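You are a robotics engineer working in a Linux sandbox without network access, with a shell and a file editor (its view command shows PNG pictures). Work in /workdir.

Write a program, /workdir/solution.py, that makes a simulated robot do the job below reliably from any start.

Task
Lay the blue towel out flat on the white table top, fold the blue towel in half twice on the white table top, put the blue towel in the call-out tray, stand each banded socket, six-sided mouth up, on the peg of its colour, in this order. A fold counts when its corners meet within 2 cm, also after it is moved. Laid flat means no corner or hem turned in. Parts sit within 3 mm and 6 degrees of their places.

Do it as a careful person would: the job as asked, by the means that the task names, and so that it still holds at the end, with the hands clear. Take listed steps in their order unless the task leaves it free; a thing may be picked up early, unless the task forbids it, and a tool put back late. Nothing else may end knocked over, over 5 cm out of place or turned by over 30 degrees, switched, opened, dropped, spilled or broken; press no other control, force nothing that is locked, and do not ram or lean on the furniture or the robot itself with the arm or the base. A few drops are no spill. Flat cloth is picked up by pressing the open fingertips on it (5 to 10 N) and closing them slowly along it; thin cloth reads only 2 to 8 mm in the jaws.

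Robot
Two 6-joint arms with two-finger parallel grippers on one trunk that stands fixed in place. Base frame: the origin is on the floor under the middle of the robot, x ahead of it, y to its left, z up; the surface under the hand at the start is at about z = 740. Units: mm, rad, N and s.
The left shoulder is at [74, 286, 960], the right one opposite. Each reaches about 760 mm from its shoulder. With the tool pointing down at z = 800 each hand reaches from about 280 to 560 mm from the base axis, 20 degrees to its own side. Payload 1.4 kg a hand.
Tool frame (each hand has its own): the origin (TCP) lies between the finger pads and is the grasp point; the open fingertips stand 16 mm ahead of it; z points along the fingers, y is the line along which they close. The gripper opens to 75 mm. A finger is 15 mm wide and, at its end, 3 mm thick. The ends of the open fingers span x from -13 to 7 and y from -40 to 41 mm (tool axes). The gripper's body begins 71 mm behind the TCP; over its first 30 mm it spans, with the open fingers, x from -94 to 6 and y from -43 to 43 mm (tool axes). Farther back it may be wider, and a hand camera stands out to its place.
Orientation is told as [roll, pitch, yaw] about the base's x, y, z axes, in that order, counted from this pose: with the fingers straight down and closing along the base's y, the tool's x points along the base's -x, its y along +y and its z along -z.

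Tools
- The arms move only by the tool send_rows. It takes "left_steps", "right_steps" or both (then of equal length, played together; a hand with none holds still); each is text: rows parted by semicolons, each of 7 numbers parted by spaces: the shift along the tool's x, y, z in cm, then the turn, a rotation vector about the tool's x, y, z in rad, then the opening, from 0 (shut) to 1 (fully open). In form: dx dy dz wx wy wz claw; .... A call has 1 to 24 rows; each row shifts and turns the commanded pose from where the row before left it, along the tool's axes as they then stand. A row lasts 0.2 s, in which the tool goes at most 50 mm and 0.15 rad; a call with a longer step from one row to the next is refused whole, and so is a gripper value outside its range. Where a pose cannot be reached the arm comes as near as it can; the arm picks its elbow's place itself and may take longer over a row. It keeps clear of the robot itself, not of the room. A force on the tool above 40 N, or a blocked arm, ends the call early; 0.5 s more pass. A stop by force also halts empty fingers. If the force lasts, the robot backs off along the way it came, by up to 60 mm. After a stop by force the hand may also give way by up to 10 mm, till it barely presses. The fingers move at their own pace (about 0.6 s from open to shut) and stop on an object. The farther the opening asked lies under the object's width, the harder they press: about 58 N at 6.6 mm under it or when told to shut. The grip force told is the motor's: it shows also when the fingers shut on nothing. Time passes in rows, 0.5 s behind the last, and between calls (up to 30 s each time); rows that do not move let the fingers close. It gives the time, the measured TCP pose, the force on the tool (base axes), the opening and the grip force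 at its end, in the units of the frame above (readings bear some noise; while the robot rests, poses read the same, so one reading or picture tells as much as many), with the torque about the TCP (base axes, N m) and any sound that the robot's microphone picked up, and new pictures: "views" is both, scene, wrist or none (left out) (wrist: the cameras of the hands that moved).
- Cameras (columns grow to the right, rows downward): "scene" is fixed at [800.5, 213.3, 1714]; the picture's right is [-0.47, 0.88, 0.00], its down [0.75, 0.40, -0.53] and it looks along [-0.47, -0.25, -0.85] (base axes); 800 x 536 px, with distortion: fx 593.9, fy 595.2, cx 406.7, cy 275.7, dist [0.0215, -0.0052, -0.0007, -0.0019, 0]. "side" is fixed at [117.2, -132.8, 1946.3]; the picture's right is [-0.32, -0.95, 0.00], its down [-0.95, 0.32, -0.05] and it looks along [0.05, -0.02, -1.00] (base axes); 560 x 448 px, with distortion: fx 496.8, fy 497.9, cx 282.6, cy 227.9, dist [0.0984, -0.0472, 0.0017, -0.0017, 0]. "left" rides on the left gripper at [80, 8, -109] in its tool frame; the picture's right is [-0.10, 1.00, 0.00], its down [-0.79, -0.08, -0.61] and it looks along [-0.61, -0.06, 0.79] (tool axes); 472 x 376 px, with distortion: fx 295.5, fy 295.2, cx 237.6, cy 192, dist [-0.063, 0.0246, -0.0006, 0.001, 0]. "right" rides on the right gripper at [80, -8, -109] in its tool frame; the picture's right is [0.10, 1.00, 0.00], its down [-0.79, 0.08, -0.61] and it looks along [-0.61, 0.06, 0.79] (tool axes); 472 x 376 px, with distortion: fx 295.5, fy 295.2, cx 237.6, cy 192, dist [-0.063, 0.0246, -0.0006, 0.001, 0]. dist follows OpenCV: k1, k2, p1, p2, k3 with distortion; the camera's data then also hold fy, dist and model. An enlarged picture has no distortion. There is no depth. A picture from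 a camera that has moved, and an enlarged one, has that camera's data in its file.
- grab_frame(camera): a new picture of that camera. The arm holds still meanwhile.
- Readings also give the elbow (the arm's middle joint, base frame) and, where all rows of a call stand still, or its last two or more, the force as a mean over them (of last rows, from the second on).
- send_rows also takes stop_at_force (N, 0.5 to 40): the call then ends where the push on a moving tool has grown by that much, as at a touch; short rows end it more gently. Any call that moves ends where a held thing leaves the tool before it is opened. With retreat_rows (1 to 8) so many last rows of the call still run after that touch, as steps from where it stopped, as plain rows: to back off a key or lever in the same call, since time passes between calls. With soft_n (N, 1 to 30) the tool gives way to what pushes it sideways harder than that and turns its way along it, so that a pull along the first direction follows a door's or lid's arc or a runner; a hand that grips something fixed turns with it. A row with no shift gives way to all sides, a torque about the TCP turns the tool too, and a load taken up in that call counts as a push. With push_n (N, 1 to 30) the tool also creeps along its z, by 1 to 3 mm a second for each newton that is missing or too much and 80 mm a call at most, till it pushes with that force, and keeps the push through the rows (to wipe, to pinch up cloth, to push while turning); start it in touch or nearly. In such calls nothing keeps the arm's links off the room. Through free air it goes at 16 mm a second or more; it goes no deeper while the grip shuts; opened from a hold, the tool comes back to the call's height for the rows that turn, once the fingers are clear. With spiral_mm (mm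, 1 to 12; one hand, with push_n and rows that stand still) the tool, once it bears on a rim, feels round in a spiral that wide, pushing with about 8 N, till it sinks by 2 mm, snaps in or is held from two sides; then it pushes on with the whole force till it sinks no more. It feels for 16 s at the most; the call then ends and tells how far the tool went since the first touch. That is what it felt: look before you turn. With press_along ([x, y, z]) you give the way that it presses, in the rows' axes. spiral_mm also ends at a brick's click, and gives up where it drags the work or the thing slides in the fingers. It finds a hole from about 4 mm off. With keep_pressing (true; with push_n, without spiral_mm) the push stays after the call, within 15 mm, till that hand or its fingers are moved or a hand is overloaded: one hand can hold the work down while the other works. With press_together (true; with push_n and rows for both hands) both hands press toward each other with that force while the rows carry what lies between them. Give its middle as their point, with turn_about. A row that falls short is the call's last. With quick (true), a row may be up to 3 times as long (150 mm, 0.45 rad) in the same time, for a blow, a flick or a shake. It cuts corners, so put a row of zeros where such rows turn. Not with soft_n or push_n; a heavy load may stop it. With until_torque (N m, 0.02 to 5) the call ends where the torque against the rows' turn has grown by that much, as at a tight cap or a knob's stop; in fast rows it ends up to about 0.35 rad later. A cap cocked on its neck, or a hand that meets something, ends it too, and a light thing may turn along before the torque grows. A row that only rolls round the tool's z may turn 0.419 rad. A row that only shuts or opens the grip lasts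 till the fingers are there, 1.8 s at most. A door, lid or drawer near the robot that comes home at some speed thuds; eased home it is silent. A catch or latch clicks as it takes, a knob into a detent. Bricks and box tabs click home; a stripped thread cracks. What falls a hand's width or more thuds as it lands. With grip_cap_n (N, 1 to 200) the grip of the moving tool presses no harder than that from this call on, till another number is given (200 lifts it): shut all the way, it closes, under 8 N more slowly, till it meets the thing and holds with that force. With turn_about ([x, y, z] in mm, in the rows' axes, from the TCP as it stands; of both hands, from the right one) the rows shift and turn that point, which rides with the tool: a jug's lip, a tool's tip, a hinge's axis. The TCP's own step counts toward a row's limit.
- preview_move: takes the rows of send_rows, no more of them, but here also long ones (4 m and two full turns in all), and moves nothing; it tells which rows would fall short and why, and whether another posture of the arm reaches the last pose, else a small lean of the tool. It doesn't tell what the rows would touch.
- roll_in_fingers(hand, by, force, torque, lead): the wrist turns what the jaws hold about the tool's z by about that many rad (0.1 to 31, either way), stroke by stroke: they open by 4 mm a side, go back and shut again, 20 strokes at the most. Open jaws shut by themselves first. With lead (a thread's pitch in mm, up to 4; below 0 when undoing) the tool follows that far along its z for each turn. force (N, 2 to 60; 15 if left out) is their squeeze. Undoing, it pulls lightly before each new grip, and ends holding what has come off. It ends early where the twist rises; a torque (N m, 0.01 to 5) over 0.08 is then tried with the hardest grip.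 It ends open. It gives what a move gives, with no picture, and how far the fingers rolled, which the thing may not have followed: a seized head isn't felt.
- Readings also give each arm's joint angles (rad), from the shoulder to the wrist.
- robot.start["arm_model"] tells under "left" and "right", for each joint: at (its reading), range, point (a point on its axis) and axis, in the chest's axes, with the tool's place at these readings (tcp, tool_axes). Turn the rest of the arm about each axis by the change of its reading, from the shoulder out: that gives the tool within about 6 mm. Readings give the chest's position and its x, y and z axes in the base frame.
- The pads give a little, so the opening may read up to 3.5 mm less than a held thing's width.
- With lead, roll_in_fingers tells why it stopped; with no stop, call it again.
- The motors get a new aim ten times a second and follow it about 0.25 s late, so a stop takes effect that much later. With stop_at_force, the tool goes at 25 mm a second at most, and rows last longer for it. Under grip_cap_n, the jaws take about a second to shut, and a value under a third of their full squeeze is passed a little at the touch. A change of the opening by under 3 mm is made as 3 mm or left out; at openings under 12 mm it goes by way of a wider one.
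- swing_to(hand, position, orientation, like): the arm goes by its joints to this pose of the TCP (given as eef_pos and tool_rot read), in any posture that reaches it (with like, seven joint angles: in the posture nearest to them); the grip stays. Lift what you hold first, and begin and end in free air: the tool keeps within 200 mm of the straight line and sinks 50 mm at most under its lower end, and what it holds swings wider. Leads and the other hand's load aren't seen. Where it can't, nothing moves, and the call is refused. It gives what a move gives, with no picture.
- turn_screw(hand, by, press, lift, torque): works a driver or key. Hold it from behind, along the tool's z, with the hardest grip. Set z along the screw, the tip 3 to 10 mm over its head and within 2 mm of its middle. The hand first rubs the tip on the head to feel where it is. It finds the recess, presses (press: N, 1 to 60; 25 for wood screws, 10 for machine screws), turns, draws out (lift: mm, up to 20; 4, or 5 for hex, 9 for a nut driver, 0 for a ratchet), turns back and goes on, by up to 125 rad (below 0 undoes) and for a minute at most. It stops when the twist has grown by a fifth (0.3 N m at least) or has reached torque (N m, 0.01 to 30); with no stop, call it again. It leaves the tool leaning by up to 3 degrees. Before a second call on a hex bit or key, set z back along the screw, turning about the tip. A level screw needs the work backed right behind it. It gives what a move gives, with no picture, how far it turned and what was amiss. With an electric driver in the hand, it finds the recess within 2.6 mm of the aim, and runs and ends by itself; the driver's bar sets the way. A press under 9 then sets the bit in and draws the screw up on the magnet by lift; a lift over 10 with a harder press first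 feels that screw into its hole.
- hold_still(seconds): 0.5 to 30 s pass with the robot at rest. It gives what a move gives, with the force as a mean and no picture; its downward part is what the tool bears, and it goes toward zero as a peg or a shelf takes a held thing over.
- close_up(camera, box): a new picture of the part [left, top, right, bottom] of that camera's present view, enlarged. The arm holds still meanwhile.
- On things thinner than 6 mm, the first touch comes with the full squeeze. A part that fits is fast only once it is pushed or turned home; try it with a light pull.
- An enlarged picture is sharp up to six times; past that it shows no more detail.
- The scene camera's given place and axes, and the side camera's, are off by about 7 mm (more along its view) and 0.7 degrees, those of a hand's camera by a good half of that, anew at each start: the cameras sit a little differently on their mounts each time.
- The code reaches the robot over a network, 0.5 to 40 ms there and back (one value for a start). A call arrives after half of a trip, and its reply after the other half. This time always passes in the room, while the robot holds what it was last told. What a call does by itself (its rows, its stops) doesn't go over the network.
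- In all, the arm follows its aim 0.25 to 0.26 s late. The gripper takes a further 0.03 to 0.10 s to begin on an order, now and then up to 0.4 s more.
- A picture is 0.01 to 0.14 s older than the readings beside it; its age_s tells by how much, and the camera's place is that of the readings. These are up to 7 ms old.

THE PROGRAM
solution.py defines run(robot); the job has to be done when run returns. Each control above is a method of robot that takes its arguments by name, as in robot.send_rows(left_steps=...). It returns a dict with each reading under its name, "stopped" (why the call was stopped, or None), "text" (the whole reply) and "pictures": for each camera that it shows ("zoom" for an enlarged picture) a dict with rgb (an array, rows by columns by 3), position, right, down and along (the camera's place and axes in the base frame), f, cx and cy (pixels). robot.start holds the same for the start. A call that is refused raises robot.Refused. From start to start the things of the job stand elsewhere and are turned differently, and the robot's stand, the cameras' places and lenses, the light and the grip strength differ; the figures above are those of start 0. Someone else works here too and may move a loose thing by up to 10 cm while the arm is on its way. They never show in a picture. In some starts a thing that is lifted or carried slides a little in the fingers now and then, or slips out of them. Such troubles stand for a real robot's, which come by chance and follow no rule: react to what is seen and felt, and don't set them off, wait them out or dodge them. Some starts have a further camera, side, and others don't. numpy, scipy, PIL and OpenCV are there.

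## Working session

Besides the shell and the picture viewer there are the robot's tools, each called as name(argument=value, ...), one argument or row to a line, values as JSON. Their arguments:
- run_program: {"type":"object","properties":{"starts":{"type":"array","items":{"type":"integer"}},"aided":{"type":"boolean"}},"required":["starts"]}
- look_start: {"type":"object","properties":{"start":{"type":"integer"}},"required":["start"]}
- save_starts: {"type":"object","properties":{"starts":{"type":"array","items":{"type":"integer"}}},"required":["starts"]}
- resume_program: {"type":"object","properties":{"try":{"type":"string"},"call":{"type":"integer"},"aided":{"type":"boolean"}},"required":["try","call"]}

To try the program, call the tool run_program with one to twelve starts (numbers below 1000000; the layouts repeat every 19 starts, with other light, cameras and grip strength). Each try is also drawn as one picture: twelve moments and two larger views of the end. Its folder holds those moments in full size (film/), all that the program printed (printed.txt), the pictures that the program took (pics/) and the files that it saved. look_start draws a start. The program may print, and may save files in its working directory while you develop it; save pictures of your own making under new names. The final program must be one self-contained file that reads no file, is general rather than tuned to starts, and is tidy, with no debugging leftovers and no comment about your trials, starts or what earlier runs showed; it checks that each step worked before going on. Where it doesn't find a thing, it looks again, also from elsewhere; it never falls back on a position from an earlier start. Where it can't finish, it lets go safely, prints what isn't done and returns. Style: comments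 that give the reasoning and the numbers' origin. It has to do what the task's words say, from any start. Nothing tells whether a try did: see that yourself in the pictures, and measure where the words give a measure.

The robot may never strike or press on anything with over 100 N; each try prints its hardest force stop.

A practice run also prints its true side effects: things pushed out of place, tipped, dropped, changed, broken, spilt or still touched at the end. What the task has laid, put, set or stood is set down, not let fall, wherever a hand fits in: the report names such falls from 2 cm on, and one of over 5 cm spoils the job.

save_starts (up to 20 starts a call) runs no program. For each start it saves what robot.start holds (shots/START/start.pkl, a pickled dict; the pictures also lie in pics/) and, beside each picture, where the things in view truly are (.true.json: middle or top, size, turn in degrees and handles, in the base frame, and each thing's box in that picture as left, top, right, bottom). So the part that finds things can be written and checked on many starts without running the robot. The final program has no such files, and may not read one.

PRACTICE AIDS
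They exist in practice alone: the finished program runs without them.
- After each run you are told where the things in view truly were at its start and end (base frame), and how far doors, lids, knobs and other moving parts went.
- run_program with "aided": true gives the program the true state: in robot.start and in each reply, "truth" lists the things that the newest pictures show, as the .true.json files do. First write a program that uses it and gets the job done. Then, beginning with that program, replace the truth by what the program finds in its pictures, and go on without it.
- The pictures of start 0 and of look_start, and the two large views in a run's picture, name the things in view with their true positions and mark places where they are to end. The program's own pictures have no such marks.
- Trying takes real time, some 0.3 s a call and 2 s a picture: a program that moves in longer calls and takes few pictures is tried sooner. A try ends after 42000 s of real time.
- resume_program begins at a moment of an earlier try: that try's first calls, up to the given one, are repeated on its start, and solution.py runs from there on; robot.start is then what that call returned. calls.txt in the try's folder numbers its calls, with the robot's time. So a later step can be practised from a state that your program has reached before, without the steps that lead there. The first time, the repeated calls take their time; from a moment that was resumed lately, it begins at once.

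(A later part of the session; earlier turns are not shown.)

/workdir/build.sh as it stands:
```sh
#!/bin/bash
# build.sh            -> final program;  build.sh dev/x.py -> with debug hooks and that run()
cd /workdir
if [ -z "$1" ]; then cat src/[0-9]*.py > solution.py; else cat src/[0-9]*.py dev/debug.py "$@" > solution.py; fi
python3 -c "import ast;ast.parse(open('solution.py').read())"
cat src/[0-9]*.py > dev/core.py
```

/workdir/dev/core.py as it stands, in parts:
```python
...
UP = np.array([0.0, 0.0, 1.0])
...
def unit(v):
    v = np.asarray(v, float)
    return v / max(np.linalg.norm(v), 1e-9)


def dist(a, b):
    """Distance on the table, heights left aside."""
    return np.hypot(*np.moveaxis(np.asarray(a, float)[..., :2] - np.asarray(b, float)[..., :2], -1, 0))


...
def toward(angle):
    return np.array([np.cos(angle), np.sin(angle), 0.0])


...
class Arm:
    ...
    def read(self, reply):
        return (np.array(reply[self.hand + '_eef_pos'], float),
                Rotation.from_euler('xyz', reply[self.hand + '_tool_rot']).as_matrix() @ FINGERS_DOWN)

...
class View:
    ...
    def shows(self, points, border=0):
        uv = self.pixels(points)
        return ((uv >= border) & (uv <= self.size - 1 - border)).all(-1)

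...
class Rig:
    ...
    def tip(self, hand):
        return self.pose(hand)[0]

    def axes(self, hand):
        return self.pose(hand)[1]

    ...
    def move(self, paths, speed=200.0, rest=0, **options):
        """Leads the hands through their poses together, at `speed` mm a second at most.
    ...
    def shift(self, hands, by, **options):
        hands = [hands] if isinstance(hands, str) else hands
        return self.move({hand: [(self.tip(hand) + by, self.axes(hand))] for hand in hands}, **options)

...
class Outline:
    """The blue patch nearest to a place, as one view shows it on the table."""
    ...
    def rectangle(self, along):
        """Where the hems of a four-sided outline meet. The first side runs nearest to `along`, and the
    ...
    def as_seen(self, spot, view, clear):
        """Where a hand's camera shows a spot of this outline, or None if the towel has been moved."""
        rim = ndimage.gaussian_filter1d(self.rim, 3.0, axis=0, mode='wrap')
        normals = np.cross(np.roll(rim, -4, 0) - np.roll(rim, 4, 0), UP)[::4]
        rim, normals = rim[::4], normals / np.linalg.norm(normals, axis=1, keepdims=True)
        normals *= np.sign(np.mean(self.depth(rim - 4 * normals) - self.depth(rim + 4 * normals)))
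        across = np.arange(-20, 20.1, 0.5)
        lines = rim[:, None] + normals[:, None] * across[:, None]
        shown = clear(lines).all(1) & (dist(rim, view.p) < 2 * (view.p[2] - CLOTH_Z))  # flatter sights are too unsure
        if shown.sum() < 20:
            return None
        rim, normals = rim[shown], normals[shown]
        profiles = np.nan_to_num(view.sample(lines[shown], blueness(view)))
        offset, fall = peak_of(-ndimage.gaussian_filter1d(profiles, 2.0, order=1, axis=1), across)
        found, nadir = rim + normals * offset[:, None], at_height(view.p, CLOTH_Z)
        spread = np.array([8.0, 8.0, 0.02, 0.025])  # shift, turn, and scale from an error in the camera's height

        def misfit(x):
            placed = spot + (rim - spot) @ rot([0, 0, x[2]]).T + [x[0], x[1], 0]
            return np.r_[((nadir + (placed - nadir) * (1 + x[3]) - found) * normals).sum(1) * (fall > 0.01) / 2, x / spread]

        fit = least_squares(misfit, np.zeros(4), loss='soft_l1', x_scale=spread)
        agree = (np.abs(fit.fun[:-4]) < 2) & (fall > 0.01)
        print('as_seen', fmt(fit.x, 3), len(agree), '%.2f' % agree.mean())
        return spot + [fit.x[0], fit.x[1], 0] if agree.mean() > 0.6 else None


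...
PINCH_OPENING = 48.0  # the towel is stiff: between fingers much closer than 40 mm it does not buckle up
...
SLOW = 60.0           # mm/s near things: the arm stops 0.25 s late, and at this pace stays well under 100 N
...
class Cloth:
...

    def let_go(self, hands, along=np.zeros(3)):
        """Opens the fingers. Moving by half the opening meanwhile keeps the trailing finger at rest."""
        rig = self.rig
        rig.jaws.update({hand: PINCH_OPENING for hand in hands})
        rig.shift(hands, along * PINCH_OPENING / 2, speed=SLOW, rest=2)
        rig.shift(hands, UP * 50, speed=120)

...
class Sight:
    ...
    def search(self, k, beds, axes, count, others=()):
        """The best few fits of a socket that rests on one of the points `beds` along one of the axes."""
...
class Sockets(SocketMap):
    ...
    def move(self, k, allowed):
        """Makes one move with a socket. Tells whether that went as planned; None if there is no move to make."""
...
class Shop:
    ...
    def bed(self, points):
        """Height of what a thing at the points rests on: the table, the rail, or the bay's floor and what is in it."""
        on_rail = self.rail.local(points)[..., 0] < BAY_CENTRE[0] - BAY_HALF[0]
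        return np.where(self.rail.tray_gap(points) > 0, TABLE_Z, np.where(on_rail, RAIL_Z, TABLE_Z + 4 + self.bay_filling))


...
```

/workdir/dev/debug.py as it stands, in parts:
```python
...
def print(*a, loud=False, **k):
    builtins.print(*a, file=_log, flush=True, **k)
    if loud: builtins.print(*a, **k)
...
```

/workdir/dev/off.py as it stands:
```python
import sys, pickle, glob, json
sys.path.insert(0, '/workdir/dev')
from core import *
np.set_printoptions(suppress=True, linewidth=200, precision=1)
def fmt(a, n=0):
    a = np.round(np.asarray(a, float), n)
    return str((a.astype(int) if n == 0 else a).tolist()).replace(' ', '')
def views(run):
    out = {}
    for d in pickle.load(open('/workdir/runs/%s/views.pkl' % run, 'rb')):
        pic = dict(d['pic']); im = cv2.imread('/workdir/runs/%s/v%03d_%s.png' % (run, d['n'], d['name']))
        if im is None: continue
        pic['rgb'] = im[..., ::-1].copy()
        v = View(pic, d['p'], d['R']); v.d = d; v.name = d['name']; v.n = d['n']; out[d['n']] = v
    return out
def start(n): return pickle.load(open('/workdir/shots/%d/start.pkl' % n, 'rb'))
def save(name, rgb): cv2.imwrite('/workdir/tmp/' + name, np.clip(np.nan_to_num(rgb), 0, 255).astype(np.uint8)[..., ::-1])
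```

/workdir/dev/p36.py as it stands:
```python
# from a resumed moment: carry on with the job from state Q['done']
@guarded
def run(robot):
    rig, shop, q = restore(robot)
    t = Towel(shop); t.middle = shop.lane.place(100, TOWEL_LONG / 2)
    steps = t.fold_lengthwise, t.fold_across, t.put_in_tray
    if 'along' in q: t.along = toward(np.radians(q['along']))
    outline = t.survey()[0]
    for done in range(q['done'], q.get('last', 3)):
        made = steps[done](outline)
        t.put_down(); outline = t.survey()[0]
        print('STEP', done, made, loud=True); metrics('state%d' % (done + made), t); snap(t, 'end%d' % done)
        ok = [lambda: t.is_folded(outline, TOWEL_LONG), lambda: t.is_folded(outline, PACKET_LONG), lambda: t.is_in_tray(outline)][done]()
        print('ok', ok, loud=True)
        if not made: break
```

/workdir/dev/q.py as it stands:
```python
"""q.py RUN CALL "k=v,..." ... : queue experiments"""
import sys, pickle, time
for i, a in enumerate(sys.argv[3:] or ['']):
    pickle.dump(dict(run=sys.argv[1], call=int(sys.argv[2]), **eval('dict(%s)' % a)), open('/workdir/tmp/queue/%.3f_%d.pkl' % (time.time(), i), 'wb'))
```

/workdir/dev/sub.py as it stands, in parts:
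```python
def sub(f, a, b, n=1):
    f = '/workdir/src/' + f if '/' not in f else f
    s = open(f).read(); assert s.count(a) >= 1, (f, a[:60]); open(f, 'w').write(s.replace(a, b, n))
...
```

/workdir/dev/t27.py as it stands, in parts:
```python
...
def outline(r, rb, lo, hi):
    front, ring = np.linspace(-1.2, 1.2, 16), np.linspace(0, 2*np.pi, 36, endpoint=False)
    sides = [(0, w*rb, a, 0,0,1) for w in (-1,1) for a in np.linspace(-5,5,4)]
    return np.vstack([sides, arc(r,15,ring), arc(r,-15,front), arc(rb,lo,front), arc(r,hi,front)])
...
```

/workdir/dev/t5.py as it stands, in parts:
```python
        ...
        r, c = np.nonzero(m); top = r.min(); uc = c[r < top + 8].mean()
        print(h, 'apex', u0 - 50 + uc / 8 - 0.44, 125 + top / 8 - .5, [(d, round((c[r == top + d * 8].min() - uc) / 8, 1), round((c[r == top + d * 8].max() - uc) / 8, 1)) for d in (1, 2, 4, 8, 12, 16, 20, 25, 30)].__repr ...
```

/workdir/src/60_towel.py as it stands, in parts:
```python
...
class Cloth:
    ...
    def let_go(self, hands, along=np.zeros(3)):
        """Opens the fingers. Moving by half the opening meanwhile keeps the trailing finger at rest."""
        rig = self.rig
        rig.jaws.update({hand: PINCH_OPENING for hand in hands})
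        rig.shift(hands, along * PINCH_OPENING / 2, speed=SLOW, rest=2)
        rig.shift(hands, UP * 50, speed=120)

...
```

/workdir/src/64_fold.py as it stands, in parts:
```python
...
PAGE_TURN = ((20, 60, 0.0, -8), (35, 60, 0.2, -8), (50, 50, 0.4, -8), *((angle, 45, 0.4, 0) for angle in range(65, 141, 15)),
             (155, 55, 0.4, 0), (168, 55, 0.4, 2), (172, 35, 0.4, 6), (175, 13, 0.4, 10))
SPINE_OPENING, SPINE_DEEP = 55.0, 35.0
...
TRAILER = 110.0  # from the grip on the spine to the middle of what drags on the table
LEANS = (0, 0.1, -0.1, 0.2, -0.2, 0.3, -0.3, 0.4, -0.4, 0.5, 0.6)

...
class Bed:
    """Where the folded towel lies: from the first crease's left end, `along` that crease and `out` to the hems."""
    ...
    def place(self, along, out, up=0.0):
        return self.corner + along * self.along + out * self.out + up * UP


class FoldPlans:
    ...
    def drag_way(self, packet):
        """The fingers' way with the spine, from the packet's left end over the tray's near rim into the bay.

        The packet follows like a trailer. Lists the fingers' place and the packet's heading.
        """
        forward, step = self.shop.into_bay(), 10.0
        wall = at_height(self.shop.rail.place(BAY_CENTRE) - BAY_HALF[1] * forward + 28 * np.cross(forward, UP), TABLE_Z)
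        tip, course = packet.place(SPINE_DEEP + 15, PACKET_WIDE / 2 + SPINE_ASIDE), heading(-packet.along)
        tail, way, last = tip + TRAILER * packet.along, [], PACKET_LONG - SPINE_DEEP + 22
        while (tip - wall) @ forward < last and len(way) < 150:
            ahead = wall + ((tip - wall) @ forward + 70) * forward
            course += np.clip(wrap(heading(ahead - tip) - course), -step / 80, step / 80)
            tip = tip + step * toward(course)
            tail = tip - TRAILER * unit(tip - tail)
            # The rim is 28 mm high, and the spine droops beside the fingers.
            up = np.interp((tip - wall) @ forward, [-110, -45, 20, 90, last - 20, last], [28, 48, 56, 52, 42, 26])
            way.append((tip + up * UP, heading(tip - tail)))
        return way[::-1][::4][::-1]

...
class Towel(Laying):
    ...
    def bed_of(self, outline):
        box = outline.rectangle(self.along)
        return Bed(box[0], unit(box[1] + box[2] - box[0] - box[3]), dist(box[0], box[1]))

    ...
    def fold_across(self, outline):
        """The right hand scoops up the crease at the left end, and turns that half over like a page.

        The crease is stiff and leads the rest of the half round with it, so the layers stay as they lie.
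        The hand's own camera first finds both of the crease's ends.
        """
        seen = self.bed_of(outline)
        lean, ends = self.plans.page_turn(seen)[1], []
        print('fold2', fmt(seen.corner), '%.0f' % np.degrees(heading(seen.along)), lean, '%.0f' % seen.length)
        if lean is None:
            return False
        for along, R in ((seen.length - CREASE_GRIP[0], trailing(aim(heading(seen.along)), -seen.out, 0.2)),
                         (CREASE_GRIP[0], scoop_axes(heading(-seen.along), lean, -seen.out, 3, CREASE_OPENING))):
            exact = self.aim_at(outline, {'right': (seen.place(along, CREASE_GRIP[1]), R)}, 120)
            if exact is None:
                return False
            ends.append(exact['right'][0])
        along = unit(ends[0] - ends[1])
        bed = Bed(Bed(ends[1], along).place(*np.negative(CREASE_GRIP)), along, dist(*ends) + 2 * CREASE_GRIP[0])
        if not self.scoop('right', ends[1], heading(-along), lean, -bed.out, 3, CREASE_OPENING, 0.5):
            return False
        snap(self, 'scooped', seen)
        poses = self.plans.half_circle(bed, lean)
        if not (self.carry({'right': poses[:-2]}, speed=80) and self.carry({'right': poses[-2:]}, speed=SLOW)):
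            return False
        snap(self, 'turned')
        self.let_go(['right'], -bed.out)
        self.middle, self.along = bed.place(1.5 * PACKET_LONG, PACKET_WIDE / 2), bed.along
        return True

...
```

View /workdir/tmp/a.png

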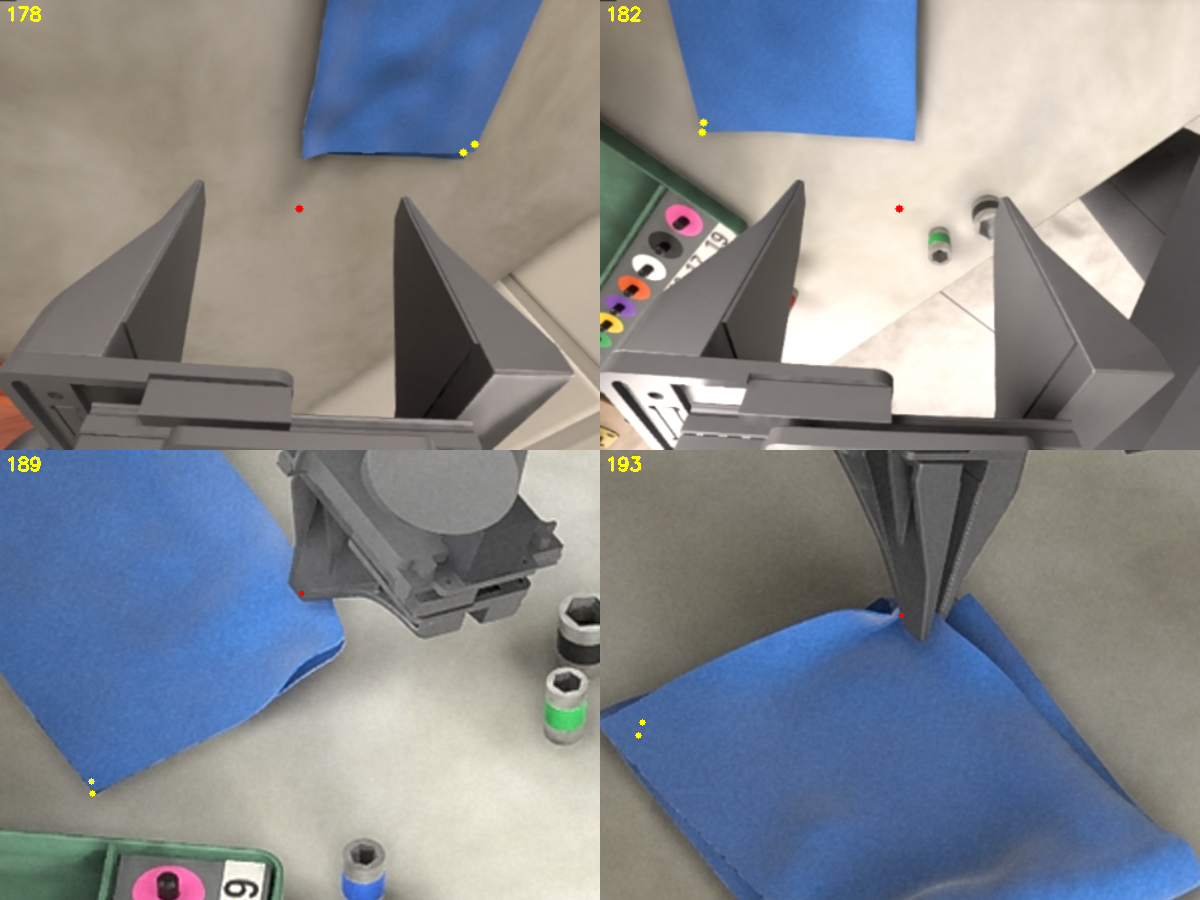

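```bash
cd /workdir/dev && cat > t63.py <<'EOF'
from off import *
run = sys.argv[1]; V = views(run); bed = Bed(np.array([319, -138, 740.]), toward(np.radians(-96))); A = np.array([bed.along, bed.out]).T
for n in map(int, sys.argv[2:]):
    v = V[n]; o = Outline(v, bed.place(216, 70), 340, lambda p: np.zeros(p.shape[:-1], bool)); r = (o.rim - bed.corner) @ A
    r = r[v.shows(o.rim, 3)]
    f = lambda m, k: '%.0f' % np.median(r[m, k]) if m.any() else '-'
    print(n, v.name, 'cam', fmt((v.p - bed.corner) @ A), '%.0f' % v.p[2], 'crease', [f((abs(r[:, 0] - a) < 10) & (r[:, 1] < 70), 1) for a in (20, 60, 120, 216, 310, 370, 410)], 'open', [f((abs(r[:, 0] - a) < 10) & (r[:, 1] > 70), 1) for a in (20, 216, 410)],
          'L', [f((abs(r[:, 1] - b) < 8) & (r[:, 0] < 70), 0) for b in (25, 70, 125)], 'R', [f((abs(r[:, 1] - b) < 8) & (r[:, 0] > 300), 0) for b in (25, 70, 125)], fmt((v.d['corners'] - bed.corner) @ A))
EOF
python3 t63.py 103_start7 173 174 178 182 | tr -d "'"
```

```text
173 scene cam [-829,582] 1784 crease [-3, -2, 1, 5, 1, -2, -4] open [148, 154, 146] L [1, -1, -4] R [434, 433, 435] [[438,141],[430,147],[-5,147],[1,147]]
174 side cam [92,162] 2215 crease [-2, 1, 6, 10, 6, 3, -0] open [148, 154, 146] L [1, -1, -4] R [430, 431, 434] [[438,141],[430,147],[-5,147],[1,147]]
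178 right cam [323,-51] 985 crease [-, -, -, -, -, 12, 8] open [-, -, 151] L [-, -, -] R [441, 441, 443] [[438,141],[430,147],[-5,147],[1,147]]
182 right cam [82,-2] 989 crease [0, 4, -, -, -, -, -] open [150, -, -] L [2, 0, -3] R [-, -, -] [[438,141],[430,147],[-5,147],[1,147]]
```

```bash
cd /workdir && for f in $(grep -l "into tray" runs/0[6-9]*/log.txt); do echo $f; awk '/into tray/{p=1} p&&/^  #/{print} p&&/RES|towel|SNAP/{print} /beyond/{p=0}' $f | grep -v "o55\.\|o75\.\|o54\.\|o74\." | cut -c1-130 | head -16; done 2>/dev/null | head -90
```

```text
runs/065_start0/log.txt
  #242 t451 r3 r [310,-560,786] F[-1,0,1] o69.9 g0 
  #243 t452 r3 r [311,-560,760] F[-1,0,0] o69.9 g0 
  #244 t453 r1 r [310,-560,753] F[-2,2,2] o69.9 g0 
  #245 t455 r8 r [309,-561,743] F[-1,4,13] o69.9 g0 
  #246 t458 r14 r [309,-534,743] F[1,-3,12] o8.7 g58 
  #247 t459 r2 r [310,-528,767] F[0,0,-5] o3.6 g31 
SNAP pinched 248     towel [[417,-378,741],[394,-362,742],[392,-360,741],[393,-383,741]] 0.24 top 792.0 apart ['21', '31']
  #249 t462 r12 r [309,-527,989] F[0,1,-2] o3.3 g58 
SNAP lifted 250     towel [[419,-539,867],[382,-516,813],[380,-523,805],[366,-543,793]] 0.07 top 1012.0 apart ['27', '91']
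  #251 t468 r24 r [437,22,988] F[-7,-3,-2] o3.3 g58 
  #252 t470 r11 r [477,205,943] F[-4,-3,0] o3.3 g58 
SNAP over 253     towel [[558,202,831],[525,246,777],[532,225,762],[512,197,745]] 0.1 top 966.0 apart ['38', '98']
  #254 t473 r10 r [479,22,789] F[5,2,0] o3.3 g58 
  #255 t474 r3 r [478,-22,757] F[4,2,-2] o3.3 g58 
  #256 t475 r2 r [476,-31,752] F[3,2,0] o26.1 g0 
  #257 t476 r4 r [477,-53,791] F[6,1,-2] o26.1 g0 
runs/065_start10/log.txt
  #279 t479 r3 r [321,-251,789] F[0,1,1] o69.9 g0 
  #280 t480 r3 r [324,-252,759] F[-1,1,1] o69.9 g0 
  #281 t481 r1 r [322,-254,753] F[0,0,1] o69.9 g0 
  #282 t483 r8 r [321,-253,743] F[-1,-1,8] o69.6 g0 
  #283 t486 r14 r [319,-283,741] F[2,3,12] o7.8 g26 
  #284 t487 r2 r [321,-287,770] F[1,0,-3] o5.4 g14 
SNAP pinched 285     towel [[401,-453,742],[359,-456,744],[400,-450,741],[384,-403,741]] 0.23 top 803.0 apart ['42', '60']
  #286 t490 r11 r [320,-286,990] F[-2,0,-2] o5.4 g13 
SNAP lifted 287     towel [[393,-287,808],[376,-284,805],[401,-252,810],[373,-226,828]] 0.06 top 1022.0 apart ['36', '67']
  #288 t495 r24 r [771,1,964] F[-10,-3,0] o5.4 g11 
  #289 t496 r2 r [771,1,941] F[-2,0,0] o5.4 g12 
SNAP over 290     towel [[755,59,771],[754,31,762],[735,44,754],[719,19,770]] 0.09 top 953.0 apart ['29', '54']
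  #291 t499 r10 r [639,-130,791] F[2,1,1] o5.1 g10 
  #292 t500 r3 r [607,-159,758] F[4,2,-2] o5.1 g11 
  #293 t501 r2 r [602,-163,753] F[1,1,0] o26.1 g0 
  #294 t502 r4 r [581,-185,786] F[4,1,-3] o26.1 g0 
runs/065_start12/log.txt
  #384 t700 r3 l [265,-83,798] F[-1,4,1] o69.9 g0 
  #385 t701 r4 l [265,-83,796] F[0,1,1] o69.9 g0 
     towel [[367,-264,741],[353,-244,741],[372,-257,746],[367,-265,742]] 0.25 top 779.0 apart ['10', '25']
RES state2 t711 #389 open 0.25 d01 24 d23 10 d03 1 d12 24 d02 10 d13 25
  #402 t733 r3 l [265,-82,797] F[1,0,2] o69.9 g0 
  #403 t733 r4 l [265,-82,796] F[0,-1,1] o69.9 g0 
     towel [[367,-264,741],[353,-244,741],[372,-257,746],[367,-265,742]] 0.25 top 779.0 apart ['10', '25']
RES state2 t743 #407 open 0.25 d01 24 d23 10 d03 1 d12 24 d02 10 d13 25
  #420 t765 r3 l [264,-82,797] F[2,-3,-1] o69.9 g0 
  #421 t766 r4 l [264,-82,797] F[1,0,0] o69.9 g0 
     towel [[367,-264,741],[353,-244,741],[372,-257,746],[367,-265,742]] 0.25 top 779.0 apart ['10', '25']
RES state2 t775 #425 open 0.25 d01 24 d23 10 d03 1 d12 24 d02 10 d13 25
Not done: the towel is not folded in the tray, and the sockets are not on their pegs (the towel would not lie flat).
RES end t784 cpu 70 wall 1720
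runs/065_start7/log.txt
  #209 t393 r3 r [325,-218,786] F[-1,-1,1] o69.9 g0 
  #210 t394 r3 r [325,-220,761] F[-1,2,2] o69.9 g0 
  #211 t394 r1 r [324,-218,752] F[0,0,2] o69.9 g0 
  #212 t397 r8 r [324,-219,745] F[-2,-1,9] o69.9 g0 
  #213 t400 r14 r [319,-249,744] F[4,2,10] o7.8 g50 
  #214 t401 r2 r [322,-252,770] F[0,0,-4] o5.2 g36 
SNAP pinched 215     towel [[389,-429,743],[384,-426,745],[391,-413,741],[363,-419,741]] 0.24 top 795.0 apart ['15', '29']
  #216 t404 r11 r [321,-253,989] F[-2,0,-3] o5.2 g36 
SNAP lifted 217     towel [[409,-251,816],[401,-253,824],[395,-240,793],[369,-243,786]] 0.06 top 1018.0 apart ['27', '51']
  #218 t409 r24 r [764,19,943] F[-12,-5,0] o4.9 g35 
  #219 t410 r1 r [763,19,941] F[4,2,0] o4.9 g35 
SNAP over 220     towel [[719,65,762],[729,63,776],[720,27,745],[745,30,745]] 0.09 top 957.0 apart ['25', '48']
  #221 t412 r10 r [639,-113,792] F[1,0,1] o4.9 g34 
  #222 t414 r3 r [607,-144,758] F[8,3,-3] o4.9 g34 
  #223 t415 r2 r [599,-150,752] F[4,2,-2] o25.8 g0 
  #224 t416 r4 r [584,-168,792] F[6,1,-2] o25.8 g0 
runs/077_start7/log.txt
  #226 t440 r12 r [464,-274,743] F[4,-1,11] o3.8 g54 
  #227 t441 r2 r [465,-278,762] F[-3,0,-2] o3.8 g54 
SNAP scooped 228     towel [[286,-243,741],[304,-240,741],[289,-237,744],[284,-247,742]] 0.23 top 785.0 apart ['7', '21']
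  #229 t446 r24 r [660,-62,786] F[10,3,-2] o3.2 g54 
  #230 t448 r4 r [699,-25,763] F[10,4,-2] o2.9 g54 
SNAP dragged 231     towel [[546,-107,745],[558,-99,745],[546,-104,749],[549,-110,747]] 0.22 top 815.0 apart ['5', '14']
  #232 t450 r4 r [707,-7,775] F[-2,0,0] o50.2 g0 
  #233 t451 r6 r [672,-17,830] F[12,5,-2] o50.2 g0 
     towel [[546,-108,745],[557,-100,745],[546,-107,748],[548,-111,747]] 0.25 top 774.0 apart ['4', '14']
RES state3 t456 #236 open 0.25 d01 14 d23 5 d03 4 d12 13 d02 3 d13 14
runs/078_start1/log.txt
  #673 t1265 r12 r [470,-212,739] F[8,3,10] o7.6 g41 
  #674 t1266 r2 r [470,-215,764] F[4,1,0] o3.8 g52 
SNAP scooped 675     towel [[305,-265,747],[311,-284,741],[309,-278,746],[314,-274,755]] 0.24 top 792.0 apart ['11', '21']
  #676 t1272 r24 r [465,65,785] F[-7,-6,0] o3.5 g52 
  #677 t1273 r4 r [465,115,762] F[6,6,0] o3.5 g52 
SNAP dragged 678     towel [[397,-52,748],[414,-56,746],[407,-53,750],[407,-45,758]] 0.23 top 799.0 apart ['10', '18']
  #679 t1275 r4 r [464,140,761] F[7,10,-2] o49.7 g0 
  #680 t1276 r6 r [445,139,827] F[8,10,0] o49.7 g0 
     towel [[397,-50,748],[413,-55,746],[406,-51,749],[403,-37,757]] 0.26 top 781.0 apart ['9', '23']
RES state3 t1282 #683 open 0.26 d01 17 d23 16 d03 17 d12 9 d02 9 d13 23
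runs/078_start11/log.txt
  #268 t542 r12 l [426,-113,748] F[6,-3,11] o5.1 g10 
```

```bash
cd /workdir/dev && cat sub.py && python3 - <<'EOF'
from sub import *
sub('64_fold', "(172, 35, 0.4, 6), (175, 13, 0.4, 10))", "(172, 35, 0.4, 4), (175, 15, 0.4, 6))")
sub('64_fold', """        box = outline.rectangle(self.along)
        return Bed(box[0], unit(box[1] + box[2] - box[0] - box[3]), dist(box[0], box[1]))""",
"""        \"\"\"Set by the far corners, so that a fold across the bed's middle brings these together.\"\"\"
        box = outline.rectangle(self.along)
        along = unit(box[2] - box[3])
        return Bed(box[0], along, (box[2] + box[3] - 2 * box[0]) @ along)""")
sub('64_fold', "PACKET_LONG - SPINE_DEEP + 22", "PACKET_LONG - SPINE_DEEP + 42")
sub('50_outline', "[8.0, 8.0, 0.02, 0.025]", "[8.0, 8.0, 0.02, 0.012]")
sub('60_towel', """Moving by half the opening meanwhile keeps the trailing finger at rest.\"\"\"
        rig = self.rig
        rig.jaws.update({hand: PINCH_OPENING for hand in hands})
        rig.shift(hands, along * PINCH_OPENING / 2, speed=SLOW, rest=2)
""", """Moving by half the opening meanwhile keeps the trailing finger at rest;
        a tilted hand also rises, or its lower finger would sink onto the cloth and drag it.\"\"\"
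        rig = self.rig
        rig.jaws.update({hand: opening for hand in hands})
        rig.move({hand: [(rig.tip(hand) + (along + abs(rig.axes(hand)[2, 1]) * UP) * opening / 2, rig.axes(hand))] for hand in hands}, speed=SLOW, rest=2)
""")
sub('60_towel', "def let_go(self, hands, along=np.zeros(3)):", "def let_go(self, hands, along=np.zeros(3), opening=PINCH_OPENING):")
sub('64_fold', "self.let_go(['right'], -bed.out)", "self.let_go(['right'], -bed.out, 34.0)")
sub('64_fold', "LEANS = (0, 0.1", "LEANS = (0.0, 0.1")
EOF
grep -n "let_go(" ../src/*.py; cd .. && ./build.sh dev/p36.py && cd dev && python3 q.py 065_start7 150 "loud=True,done=0"
```

```text
def sub(f, a, b, n=1):
    f = '/workdir/src/' + f if '/' not in f else f
    s = open(f).read(); assert s.count(a) >= 1, (f, a[:60]); open(f, 'w').write(s.replace(a, b, n))
def between(f, a, z, b):
    """replaces from the start of a up to (not including) z"""
    f = '/workdir/src/' + f if '/' not in f else f
    s = open(f).read(); i = s.index(a); j = s.index(z, i + 1) if z else len(s); open(f, 'w').write(s[:i] + b + s[j:])
../src/60_towel.py:164:    def let_go(self, hands, along=np.zeros(3)):
../src/60_towel.py:206:            self.let_go(hands)
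../src/62_lay.py:182:                self.let_go(['right'])
../src/62_lay.py:186:                self.let_go(['right'])
../src/62_lay.py:198:            self.let_go(['left'])
../src/62_lay.py:244:        self.let_go(HANDS)
../src/64_fold.py:199:        self.let_go(HANDS, -bed.out)
../src/64_fold.py:242:        self.let_go(['right'], -bed.out)Traceback (most recent call last):
  File "<stdin>", line 2, in <module>
  File "/workdir/dev/sub.py", line 3, in sub
    s = open(f).read(); assert s.count(a) >= 1, (f, a[:60]); open(f, 'w').write(s.replace(a, b, n))
        ~~~~^^^
FileNotFoundError: [Errno 2] No such file or directory: '/workdir/src/64_fold'
```

resume_program(
  try="065_start7",
  call=150,
  aided=true,
)

```text
start 7: the program ran to its end; ended at 414 s after 72 calls; force stops 0; side effects: none; picture: runs/104_start7/film.png
truly, at the start (base frame, mm): blue towel middle [397.0, -260.0, 768.0], its own corners [[517.0, -193.0, 741.0], [432.0, -250.0, 741.0], [251.0, -316.0, 741.0], [350.0, -186.0, 741.0]], 20% lying open; white table top top [304.0, -474.0, 740.0], turned 45.0 degrees; call-out tray top [678.0, -70.0, 744.0], turned -135.0 degrees; red banded socket middle [430.0, 8.0, 755.0], turned -157.0 degrees; blue banded socket middle [424.0, -40.0, 755.0], turned -175.0 degrees; green banded socket middle [297.0, -60.0, 755.0], turned 97.0 degrees; yellow banded socket middle [515.0, 65.0, 755.0], turned 95.0 degrees; purple banded socket middle [566.0, 163.0, 755.0], turned -68.0 degrees; orange banded socket middle [576.0, 218.0, 755.0], turned 37.0 degrees; white banded socket middle [487.0, 116.0, 755.0], turned -174.0 degrees; black banded socket middle [262.0, -85.0, 755.0], turned -33.0 degrees; pink banded socket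 middle [656.0, 210.0, 755.0], turned -67.0 degrees
truly, at the end (base frame, mm): blue towel middle [685.0, -90.0, 750.0], its own corners [[669.0, -203.0, 745.0], [672.0, -203.0, 746.0], [664.0, -221.0, 757.0], [682.0, -203.0, 765.0]], 25% lying open; white table top top [304.0, -474.0, 740.0], turned 45.0 degrees; call-out tray top [678.0, -70.0, 744.0], turned -135.0 degrees; red banded socket middle [430.0, 8.0, 755.0], turned -157.0 degrees; blue banded socket middle [424.0, -40.0, 755.0], turned -175.0 degrees; green banded socket middle [297.0, -60.0, 755.0], turned 97.0 degrees; yellow banded socket middle [515.0, 65.0, 755.0], turned 95.0 degrees; purple banded socket middle [566.0, 163.0, 755.0], turned -68.0 degrees; orange banded socket middle [576.0, 218.0, 755.0], turned 37.0 degrees; white banded socket middle [487.0, 116.0, 755.0], turned -174.0 degrees; black banded socket middle [262.0, -85.0, 755.0], turned -33.0 degrees; pink banded socket middle [656.0, 210.0, 755.0], turned -67.0 degrees; folded orange t-shirt middle [-190.0, -785.0, 769.0], turned -134.0 degrees; folded orange t-shirt middle [-174.0, -793.0, 749.0], turned -136.0 degrees
EXP {'run': '065_start7', 'call': 150, 'loud': True, 'done': 0}
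STEP 0 True
RES state1 t345 #174 open 0.51 d01 9 d23 5 d03 437 d12 435 d02 442 d13 430
ok True
SNAP scooped 189 [[437,143,1],[430,148,3],[1,160,2],[7,156,1]] r[29,36,26] o2.0 gap 431
SNAP turned 193 [[441,138,1],[434,143,3],[458,152,1],[441,162,6]] r[429,29,13] o2.0 gap 638
STEP 1 True
RES state2 t381 #198 open 0.28 d01 9 d23 19 d03 22 d12 26 d02 22 d13 19
SNAP end1 199 [[455,111,1],[448,116,3],[474,122,1],[459,132,5]]  gap 640
ok False
SNAP scooped 211 [[469,110,1],[463,114,3],[488,122,1],[471,132,5]] r[298,100,26] o10.7 gap 625
SNAP dragged 214 [[31,355,5],[32,359,6],[49,351,21],[33,370,26]] r[-124,400,29] o3.8 gap 592
STEP 2 True
RES state3 t413 #219 open 0.25 d01 3 d23 27 d03 24 d12 23 d02 22 d13 21
SNAP end2 220 [[27,356,5],[27,359,6],[46,353,17],[26,369,25]]  gap 640
ok False
```

resume_program(
  try="065_start16",
  call=157,
  aided=true,
)

```text
start 16: the program ran to its end; ended at 435 s after 72 calls; force stops 0; side effects: none; picture: runs/105_start16/film.png
truly, at the start (base frame, mm): blue towel middle [371.0, -236.0, 763.0], its own corners [[439.0, -109.0, 742.0], [396.0, -199.0, 741.0], [322.0, -364.0, 741.0], [271.0, -204.0, 741.0]], 21% lying open; white table top top [500.0, -470.0, 740.0], turned 90.0 degrees; call-out tray top [479.0, 80.0, 744.0], turned -90.0 degrees; red banded socket middle [372.0, -124.0, 755.0], turned 99.0 degrees; blue banded socket middle [275.0, -54.0, 755.0], turned 153.0 degrees; green banded socket middle [198.0, 134.0, 755.0], turned -51.0 degrees; yellow banded socket middle [234.0, 84.0, 755.0], turned 157.0 degrees; purple banded socket middle [194.0, 37.0, 755.0], turned -97.0 degrees; orange banded socket middle [192.0, 187.0, 755.0], turned -102.0 degrees; white banded socket middle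 [213.0, -64.0, 755.0], turned 73.0 degrees; black banded socket middle [197.0, 243.0, 755.0], turned -12.0 degrees; pink banded socket middle [276.0, 186.0, 755.0], turned -179.0 degrees; call-out tray middle [445.0, 80.0, 754.0], turned -90.0 degrees
truly, at the end (base frame, mm): blue towel middle [494.0, 45.0, 748.0], its own corners [[576.0, -51.0, 763.0], [577.0, -26.0, 766.0], [576.0, -47.0, 756.0], [576.0, -41.0, 756.0]], 26% lying open; white table top top [500.0, -470.0, 740.0], turned 90.0 degrees; call-out tray top [479.0, 80.0, 744.0], turned -90.0 degrees; red banded socket middle [272.0, -5.0, 755.0], turned 123.0 degrees; blue banded socket middle [275.0, -54.0, 755.0], turned 153.0 degrees; green banded socket middle [198.0, 134.0, 755.0], turned -51.0 degrees; yellow banded socket middle [234.0, 84.0, 755.0], turned 157.0 degrees; purple banded socket middle [194.0, 37.0, 755.0], turned -97.0 degrees; orange banded socket middle [192.0, 187.0, 755.0], turned -102.0 degrees; white banded socket middle [213.0, -64.0, 755.0], turned 73.0 degrees; black banded socket middle [197.0, 243.0, 755.0], turned -12.0 degrees; pink banded socket middle [276.0, 186.0, 755.0], turned -179.0 degrees; spring retainer middle [225.0, 627.0, 744.0], turned -90.0 degrees; rocker arm middle [254.0, 555.0, 745.0], turned -90.0 degrees; cover nut middle [290.0, 638.0, 745.0], turned -90.0 degrees; guide plate middle [276.0, 425.0, 748.0], turned -90.0 degrees
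EXP {'run': '065_start16', 'call': 157, 'loud': True, 'done': 0}
STEP 0 True
RES state1 t365 #181 open 0.51 d01 5 d23 11 d03 430 d12 437 d02 441 d13 426
ok True
SNAP scooped 196 [[4,156,2],[8,155,1],[437,142,1],[426,145,1]] r[32,29,28] o2.1 gap 464
SNAP turned 200 [[448,142,4],[432,152,5],[439,140,1],[430,143,2]] r[426,8,13] o2.1 gap 637
STEP 1 True
RES state2 t401 #205 open 0.26 d01 18 d23 10 d03 18 d12 14 d02 9 d13 10
SNAP end1 206 [[461,117,4],[448,128,5],[453,116,1],[443,119,2]]  gap 640
ok True
SNAP scooped 218 [[482,102,4],[468,113,6],[473,101,1],[464,105,2]] r[297,92,25] o10.5 gap 625
SNAP dragged 221 [[-94,254,23],[-120,256,26],[-99,254,16],[-104,254,16]] r[-279,186,22] o10.2 gap 358
STEP 2 True
RES state3 t435 #226 open 0.26 d01 25 d23 6 d03 12 d12 23 d02 8 d13 18
SNAP end2 227 [[-94,254,23],[-119,256,26],[-98,254,16],[-104,254,16]]  gap 640
ok False
```

resume_program(
  try="065_start11",
  call=202,
  aided=true,
)

```text
start 11: the program ran to its end; ended at 553 s after 72 calls; force stops 0; side effects: none; picture: runs/106_start11/film.png
truly, at the start (base frame, mm): blue towel middle [380.0, 81.0, 762.0], its own corners [[442.0, 212.0, 750.0], [391.0, 98.0, 741.0], [326.0, -54.0, 742.0], [319.0, 144.0, 741.0]], 26% lying open; white table top top [500.0, -170.0, 740.0], turned 90.0 degrees; call-out tray top [479.0, 380.0, 744.0], turned -90.0 degrees; red banded socket middle [186.0, 226.0, 755.0], turned 98.0 degrees; blue banded socket middle [188.0, 301.0, 755.0], turned -37.0 degrees; green banded socket middle [267.0, 415.0, 755.0], turned -116.0 degrees; yellow banded socket middle [253.0, 507.0, 755.0], turned -16.0 degrees; purple banded socket middle [233.0, 207.0, 755.0], turned -58.0 degrees; orange banded socket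 middle [184.0, 567.0, 755.0], turned -99.0 degrees; white banded socket middle [208.0, 497.0, 755.0], turned -42.0 degrees; black banded socket middle [271.0, 333.0, 755.0], turned -57.0 degrees; pink banded socket middle [261.0, 458.0, 755.0], turned -102.0 degrees; call-out tray middle [445.0, 380.0, 754.0], turned -90.0 degrees
truly, at the end (base frame, mm): blue towel middle [488.0, 341.0, 748.0], its own corners [[574.0, 256.0, 747.0], [552.0, 232.0, 747.0], [566.0, 245.0, 747.0], [563.0, 245.0, 745.0]], 26% lying open; white table top top [500.0, -170.0, 740.0], turned 90.0 degrees; call-out tray top [479.0, 380.0, 744.0], turned -90.0 degrees; red banded socket middle [186.0, 226.0, 755.0], turned 98.0 degrees; blue banded socket middle [188.0, 301.0, 755.0], turned -37.0 degrees; green banded socket middle [267.0, 415.0, 755.0], turned -116.0 degrees; yellow banded socket middle [253.0, 507.0, 755.0], turned -16.0 degrees; purple banded socket middle [233.0, 207.0, 755.0], turned -58.0 degrees; orange banded socket middle [184.0, 567.0, 755.0], turned -99.0 degrees; white banded socket middle [208.0, 497.0, 755.0], turned -42.0 degrees; black banded socket middle [271.0, 333.0, 755.0], turned -57.0 degrees; pink banded socket middle [261.0, 458.0, 755.0], turned -102.0 degrees; guide plate middle [276.0, 725.0, 748.0], turned -90.0 degrees; folded orange t-shirt middle [371.0, -739.0, 769.0], turned -89.0 degrees; folded orange t-shirt middle [388.0, -734.0, 749.0], turned -91.0 degrees; call-out tray middle [445.0, 380.0, 754.0], turned -90.0 degrees
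EXP {'run': '065_start11', 'call': 202, 'loud': True, 'done': 0}
STEP 0 True
RES state1 t479 #226 open 0.51 d01 5 d23 5 d03 438 d12 436 d02 440 d13 435
ok True
SNAP scooped 241 [[-7,145,1],[-7,145,3],[429,146,4],[427,142,1]] r[22,32,24] o2.6 gap 200
SNAP turned 245 [[448,147,4],[450,134,1],[433,147,3],[431,143,1]] r[420,19,16] o2.6 gap 520
STEP 1 True
RES state2 t518 #250 open 0.26 d01 14 d23 5 d03 17 d12 23 d02 15 d13 22
SNAP end1 251 [[447,147,4],[450,134,1],[432,147,3],[430,144,1]]  gap 640
ok True
SNAP scooped 263 [[461,131,3],[473,108,1],[458,125,3],[456,122,1]] l[284,113,24] o4.2 gap 322
SNAP dragged 266 [[-76,321,7],[-54,297,7],[-66,312,7],[-66,309,5]] l[-252,264,27] o4.2 gap 627
STEP 2 True
RES state3 t552 #271 open 0.26 d01 33 d23 4 d03 16 d12 19 d02 14 d13 17
SNAP end2 272 [[-76,321,7],[-54,297,7],[-66,312,7],[-66,309,5]]  gap 640
ok True
```

```bash
cd /workdir/dev && python3 - <<'EOF'
from sub import *
F, T = '64_fold.py', '60_towel.py'
sub(F, "(172, 35, 0.4, 6), (175, 13, 0.4, 10))", "(172, 35, 0.4, 2), (175, 15, 0.4, 3))")
sub(F, """        box = outline.rectangle(self.along)
        return Bed(box[0], unit(box[1] + box[2] - box[0] - box[3]), dist(box[0], box[1]))""",
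"""        \"\"\"Set by the far corners, so that a fold across the bed's middle brings these together.\"\"\"
        box = outline.rectangle(self.along)
        along = unit(box[2] - box[3])
        return Bed(box[0], along, (box[2] + box[3] - 2 * box[0]) @ along)""")
sub(F, "PACKET_LONG - SPINE_DEEP + 22", "PACKET_LONG - SPINE_DEEP + 42")
sub('50_outline.py', "[8.0, 8.0, 0.02, 0.025]", "[8.0, 8.0, 0.02, 0.012]")
sub(T, """Moving by half the opening meanwhile keeps the trailing finger at rest.\"\"\"
        rig = self.rig
        rig.jaws.update({hand: PINCH_OPENING for hand in hands})
        rig.shift(hands, along * PINCH_OPENING / 2, speed=SLOW, rest=2)
""", """Moving by half the opening meanwhile keeps the trailing finger at rest;
        a tilted hand also rises, or its lower finger would sink onto the cloth and drag it.\"\"\"
        rig = self.rig
        rig.jaws.update({hand: opening for hand in hands})
        rig.move({hand: [(rig.tip(hand) + (along + abs(rig.axes(hand)[2, 1]) * UP) * opening / 2, rig.axes(hand))] for hand in hands}, speed=SLOW, rest=2)
""")
sub(T, "def let_go(self, hands, along=np.zeros(3)):", "def let_go(self, hands, along=np.zeros(3), opening=PINCH_OPENING):")
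sub(F, "self.let_go(['right'], -bed.out)", "self.let_go(['right'], -bed.out, 34.0)")
sub(F, "LEANS = (0, 0.1", "LEANS = (0.0, 0.1")
EOF
rm -f ../tmp/queue/*.pkl
cat > f1.py <<'EOF'
"""f1.py LOG... : first fold's mismatch, top minus bottom layer (along, out) at the left and right ends"""
import sys, re, numpy as np
for f in sys.argv[1:]:
    L = open(f).read().split('\n')
    for i, l in enumerate(L):
        if not l.startswith('fold1'): continue
        tw = lambda rng: next((np.array(eval(re.search(r'\[\[.*\]\]', L[k]).group())) for k in rng if 'towel [[' in L[k]), None)
        a, b = tw(range(i, 0, -1)), tw(range(i, len(L)))
        if a is None or b is None: continue
        o = np.argsort(-a[:, 1]); le, ri = o[:2][np.argsort(a[o[:2], 0])], o[2:][np.argsort(a[o[2:], 0])]
        def fr(c):
            u = (c[ri].mean(0) - c[le].mean(0))[:2]; u /= np.linalg.norm(u); return np.array([u, [-u[1], u[0]]])
        A, B = fr(a), fr(b); d = lambda c, M, e: np.round(M @ (c[e[1]] - c[e[0]])[:2]).astype(int).tolist()
        if abs(d(b, B, le)[1]) > 100: continue
        rows = [k for k in range(i, min(i + 25, len(L))) if re.search(r'r1[01] l .* \| r .* o[0-4]\.', L[k])]
        sl = ''
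        if rows:
            k = rows[0]; p = lambda s, h: np.array(eval(re.search(h + r' (\[.*?\])', s).group(1)))[:2]
            try: sl = 'slide l %s r %s' % (np.round(A @ (p(L[k], 'l') - p(L[k - 2], 'l'))).astype(int).tolist(), np.round(A @ (p(L[k], r'\| r') - p(L[k - 1], r' r'))).astype(int).tolist())
            except Exception: pass
        print(f.split('/')[-2], 'flat', d(a, A, le), d(a, A, ri), '-> L', d(b, B, le), 'R', d(b, B, ri), 'turn %.0f' % np.degrees(np.arcsin(A[0, 0] * B[0, 1] - A[0, 1] * B[0, 0])), re.sub(r'np.float64', '', l)[5:].replace('0000000000000', '')[-28:], sl)
EOF
python3 f1.py ../runs/0[6-9]*/log.txt ../runs/10*/log.txt | tail -45
```

```text
089_start7 flat [-2, 296] [-6, 294] -> L [-5, 0] R [-6, 2] turn 11  0.8 ((0.4), (0.0)) slide l [9, 6] r [-4, 3]
090_start7 flat [-2, 296] [-6, 294] -> L [-4, -1] R [-7, 4] turn 11  0.8 ((0.4), (0.0)) slide l [8, 4] r [-4, 2]
091_start7 flat [-2, 296] [-6, 294] -> L [-3, 2] R [-5, 3] turn 40 333333333333 ((0.4), (0.05)) slide l [10, 5] r [-3, 3]
092_start7 flat [-2, 296] [-6, 294] -> L [-5, 2] R [-6, 5] turn 41  0.85 ((0.4), (0.1)) slide l [9, 4] r [-3, 2]
093_start7 flat [-2, 296] [-6, 294] -> L [-5, 0] R [-6, 3] turn 13 666666666667 ((0.45), (0.0)) slide l [10, 5] r [-4, 3]
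094_start7 flat [-2, 296] [-6, 294] -> L [-5, 0] R [-7, 3] turn 12 666666666667 ((0.45), (0.0)) slide l [9, 4] r [-4, 2]
095_start7 flat [-2, 296] [-6, 294] -> L [-4, 3] R [-6, 8] turn 41  0.9 ((0.4), (0.1502)) slide l [8, 3] r [-2, 2]
096_start7 flat [-2, 296] [-6, 294] -> L [-4, 4] R [-3, 2] turn 41  0.9 ((0.4), (0.1502)) slide l [9, 5] r [-1, 2]
097_start7 flat [-2, 296] [-6, 294] -> L [-4, 3] R [-5, 3] turn 42  0.9 ((0.4), (0.1502)) slide l [9, 5] r [-2, 2]
098_start7 flat [-2, 296] [-6, 294] -> L [-2, 4] R [-4, 3] turn 41  0.9 ((0.4), (0.1502)) slide l [9, 5] r [-2, 3]
099_start7 flat [-2, 296] [-6, 294] -> L [-6, 2] R [-7, 17] turn 39  0.9 ((0.4), (0.1502)) slide l [9, 5] r [-2, 2]
100_start7 flat [-2, 296] [-6, 294] -> L [-4, 1] R [-6, 3] turn 13 6666666666668 ((0.4), (0.0)) slide l [10, 4] r [-5, 2]
103_start7 flat [-2, 296] [-6, 294] -> L [-6, 0] R [-8, 6] turn -0 6666666666668 ((0.4), (0.0)) slide l [9, 4] r [-4, 1]
104_start7 flat [-2, 296] [-6, 294] -> L [-5, 0] R [-8, 5] turn -0 6666666666668 ((0.4), (0.0)) slide l [9, 4] r [-4, 2]
105_start16 flat [-4, 295] [-9, 292] -> L [-4, -1] R [-11, 3] turn -0 6666666666 ((0.3503), (0.0)) slide l [5, 1] r [-3, 0]
106_start11 flat [5, 295] [5, 292] -> L [3, 2] R [1, 4] turn 1  0.0 ((0.0), (0.0)) slide l [-2, 0] r [-2, -1]
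```

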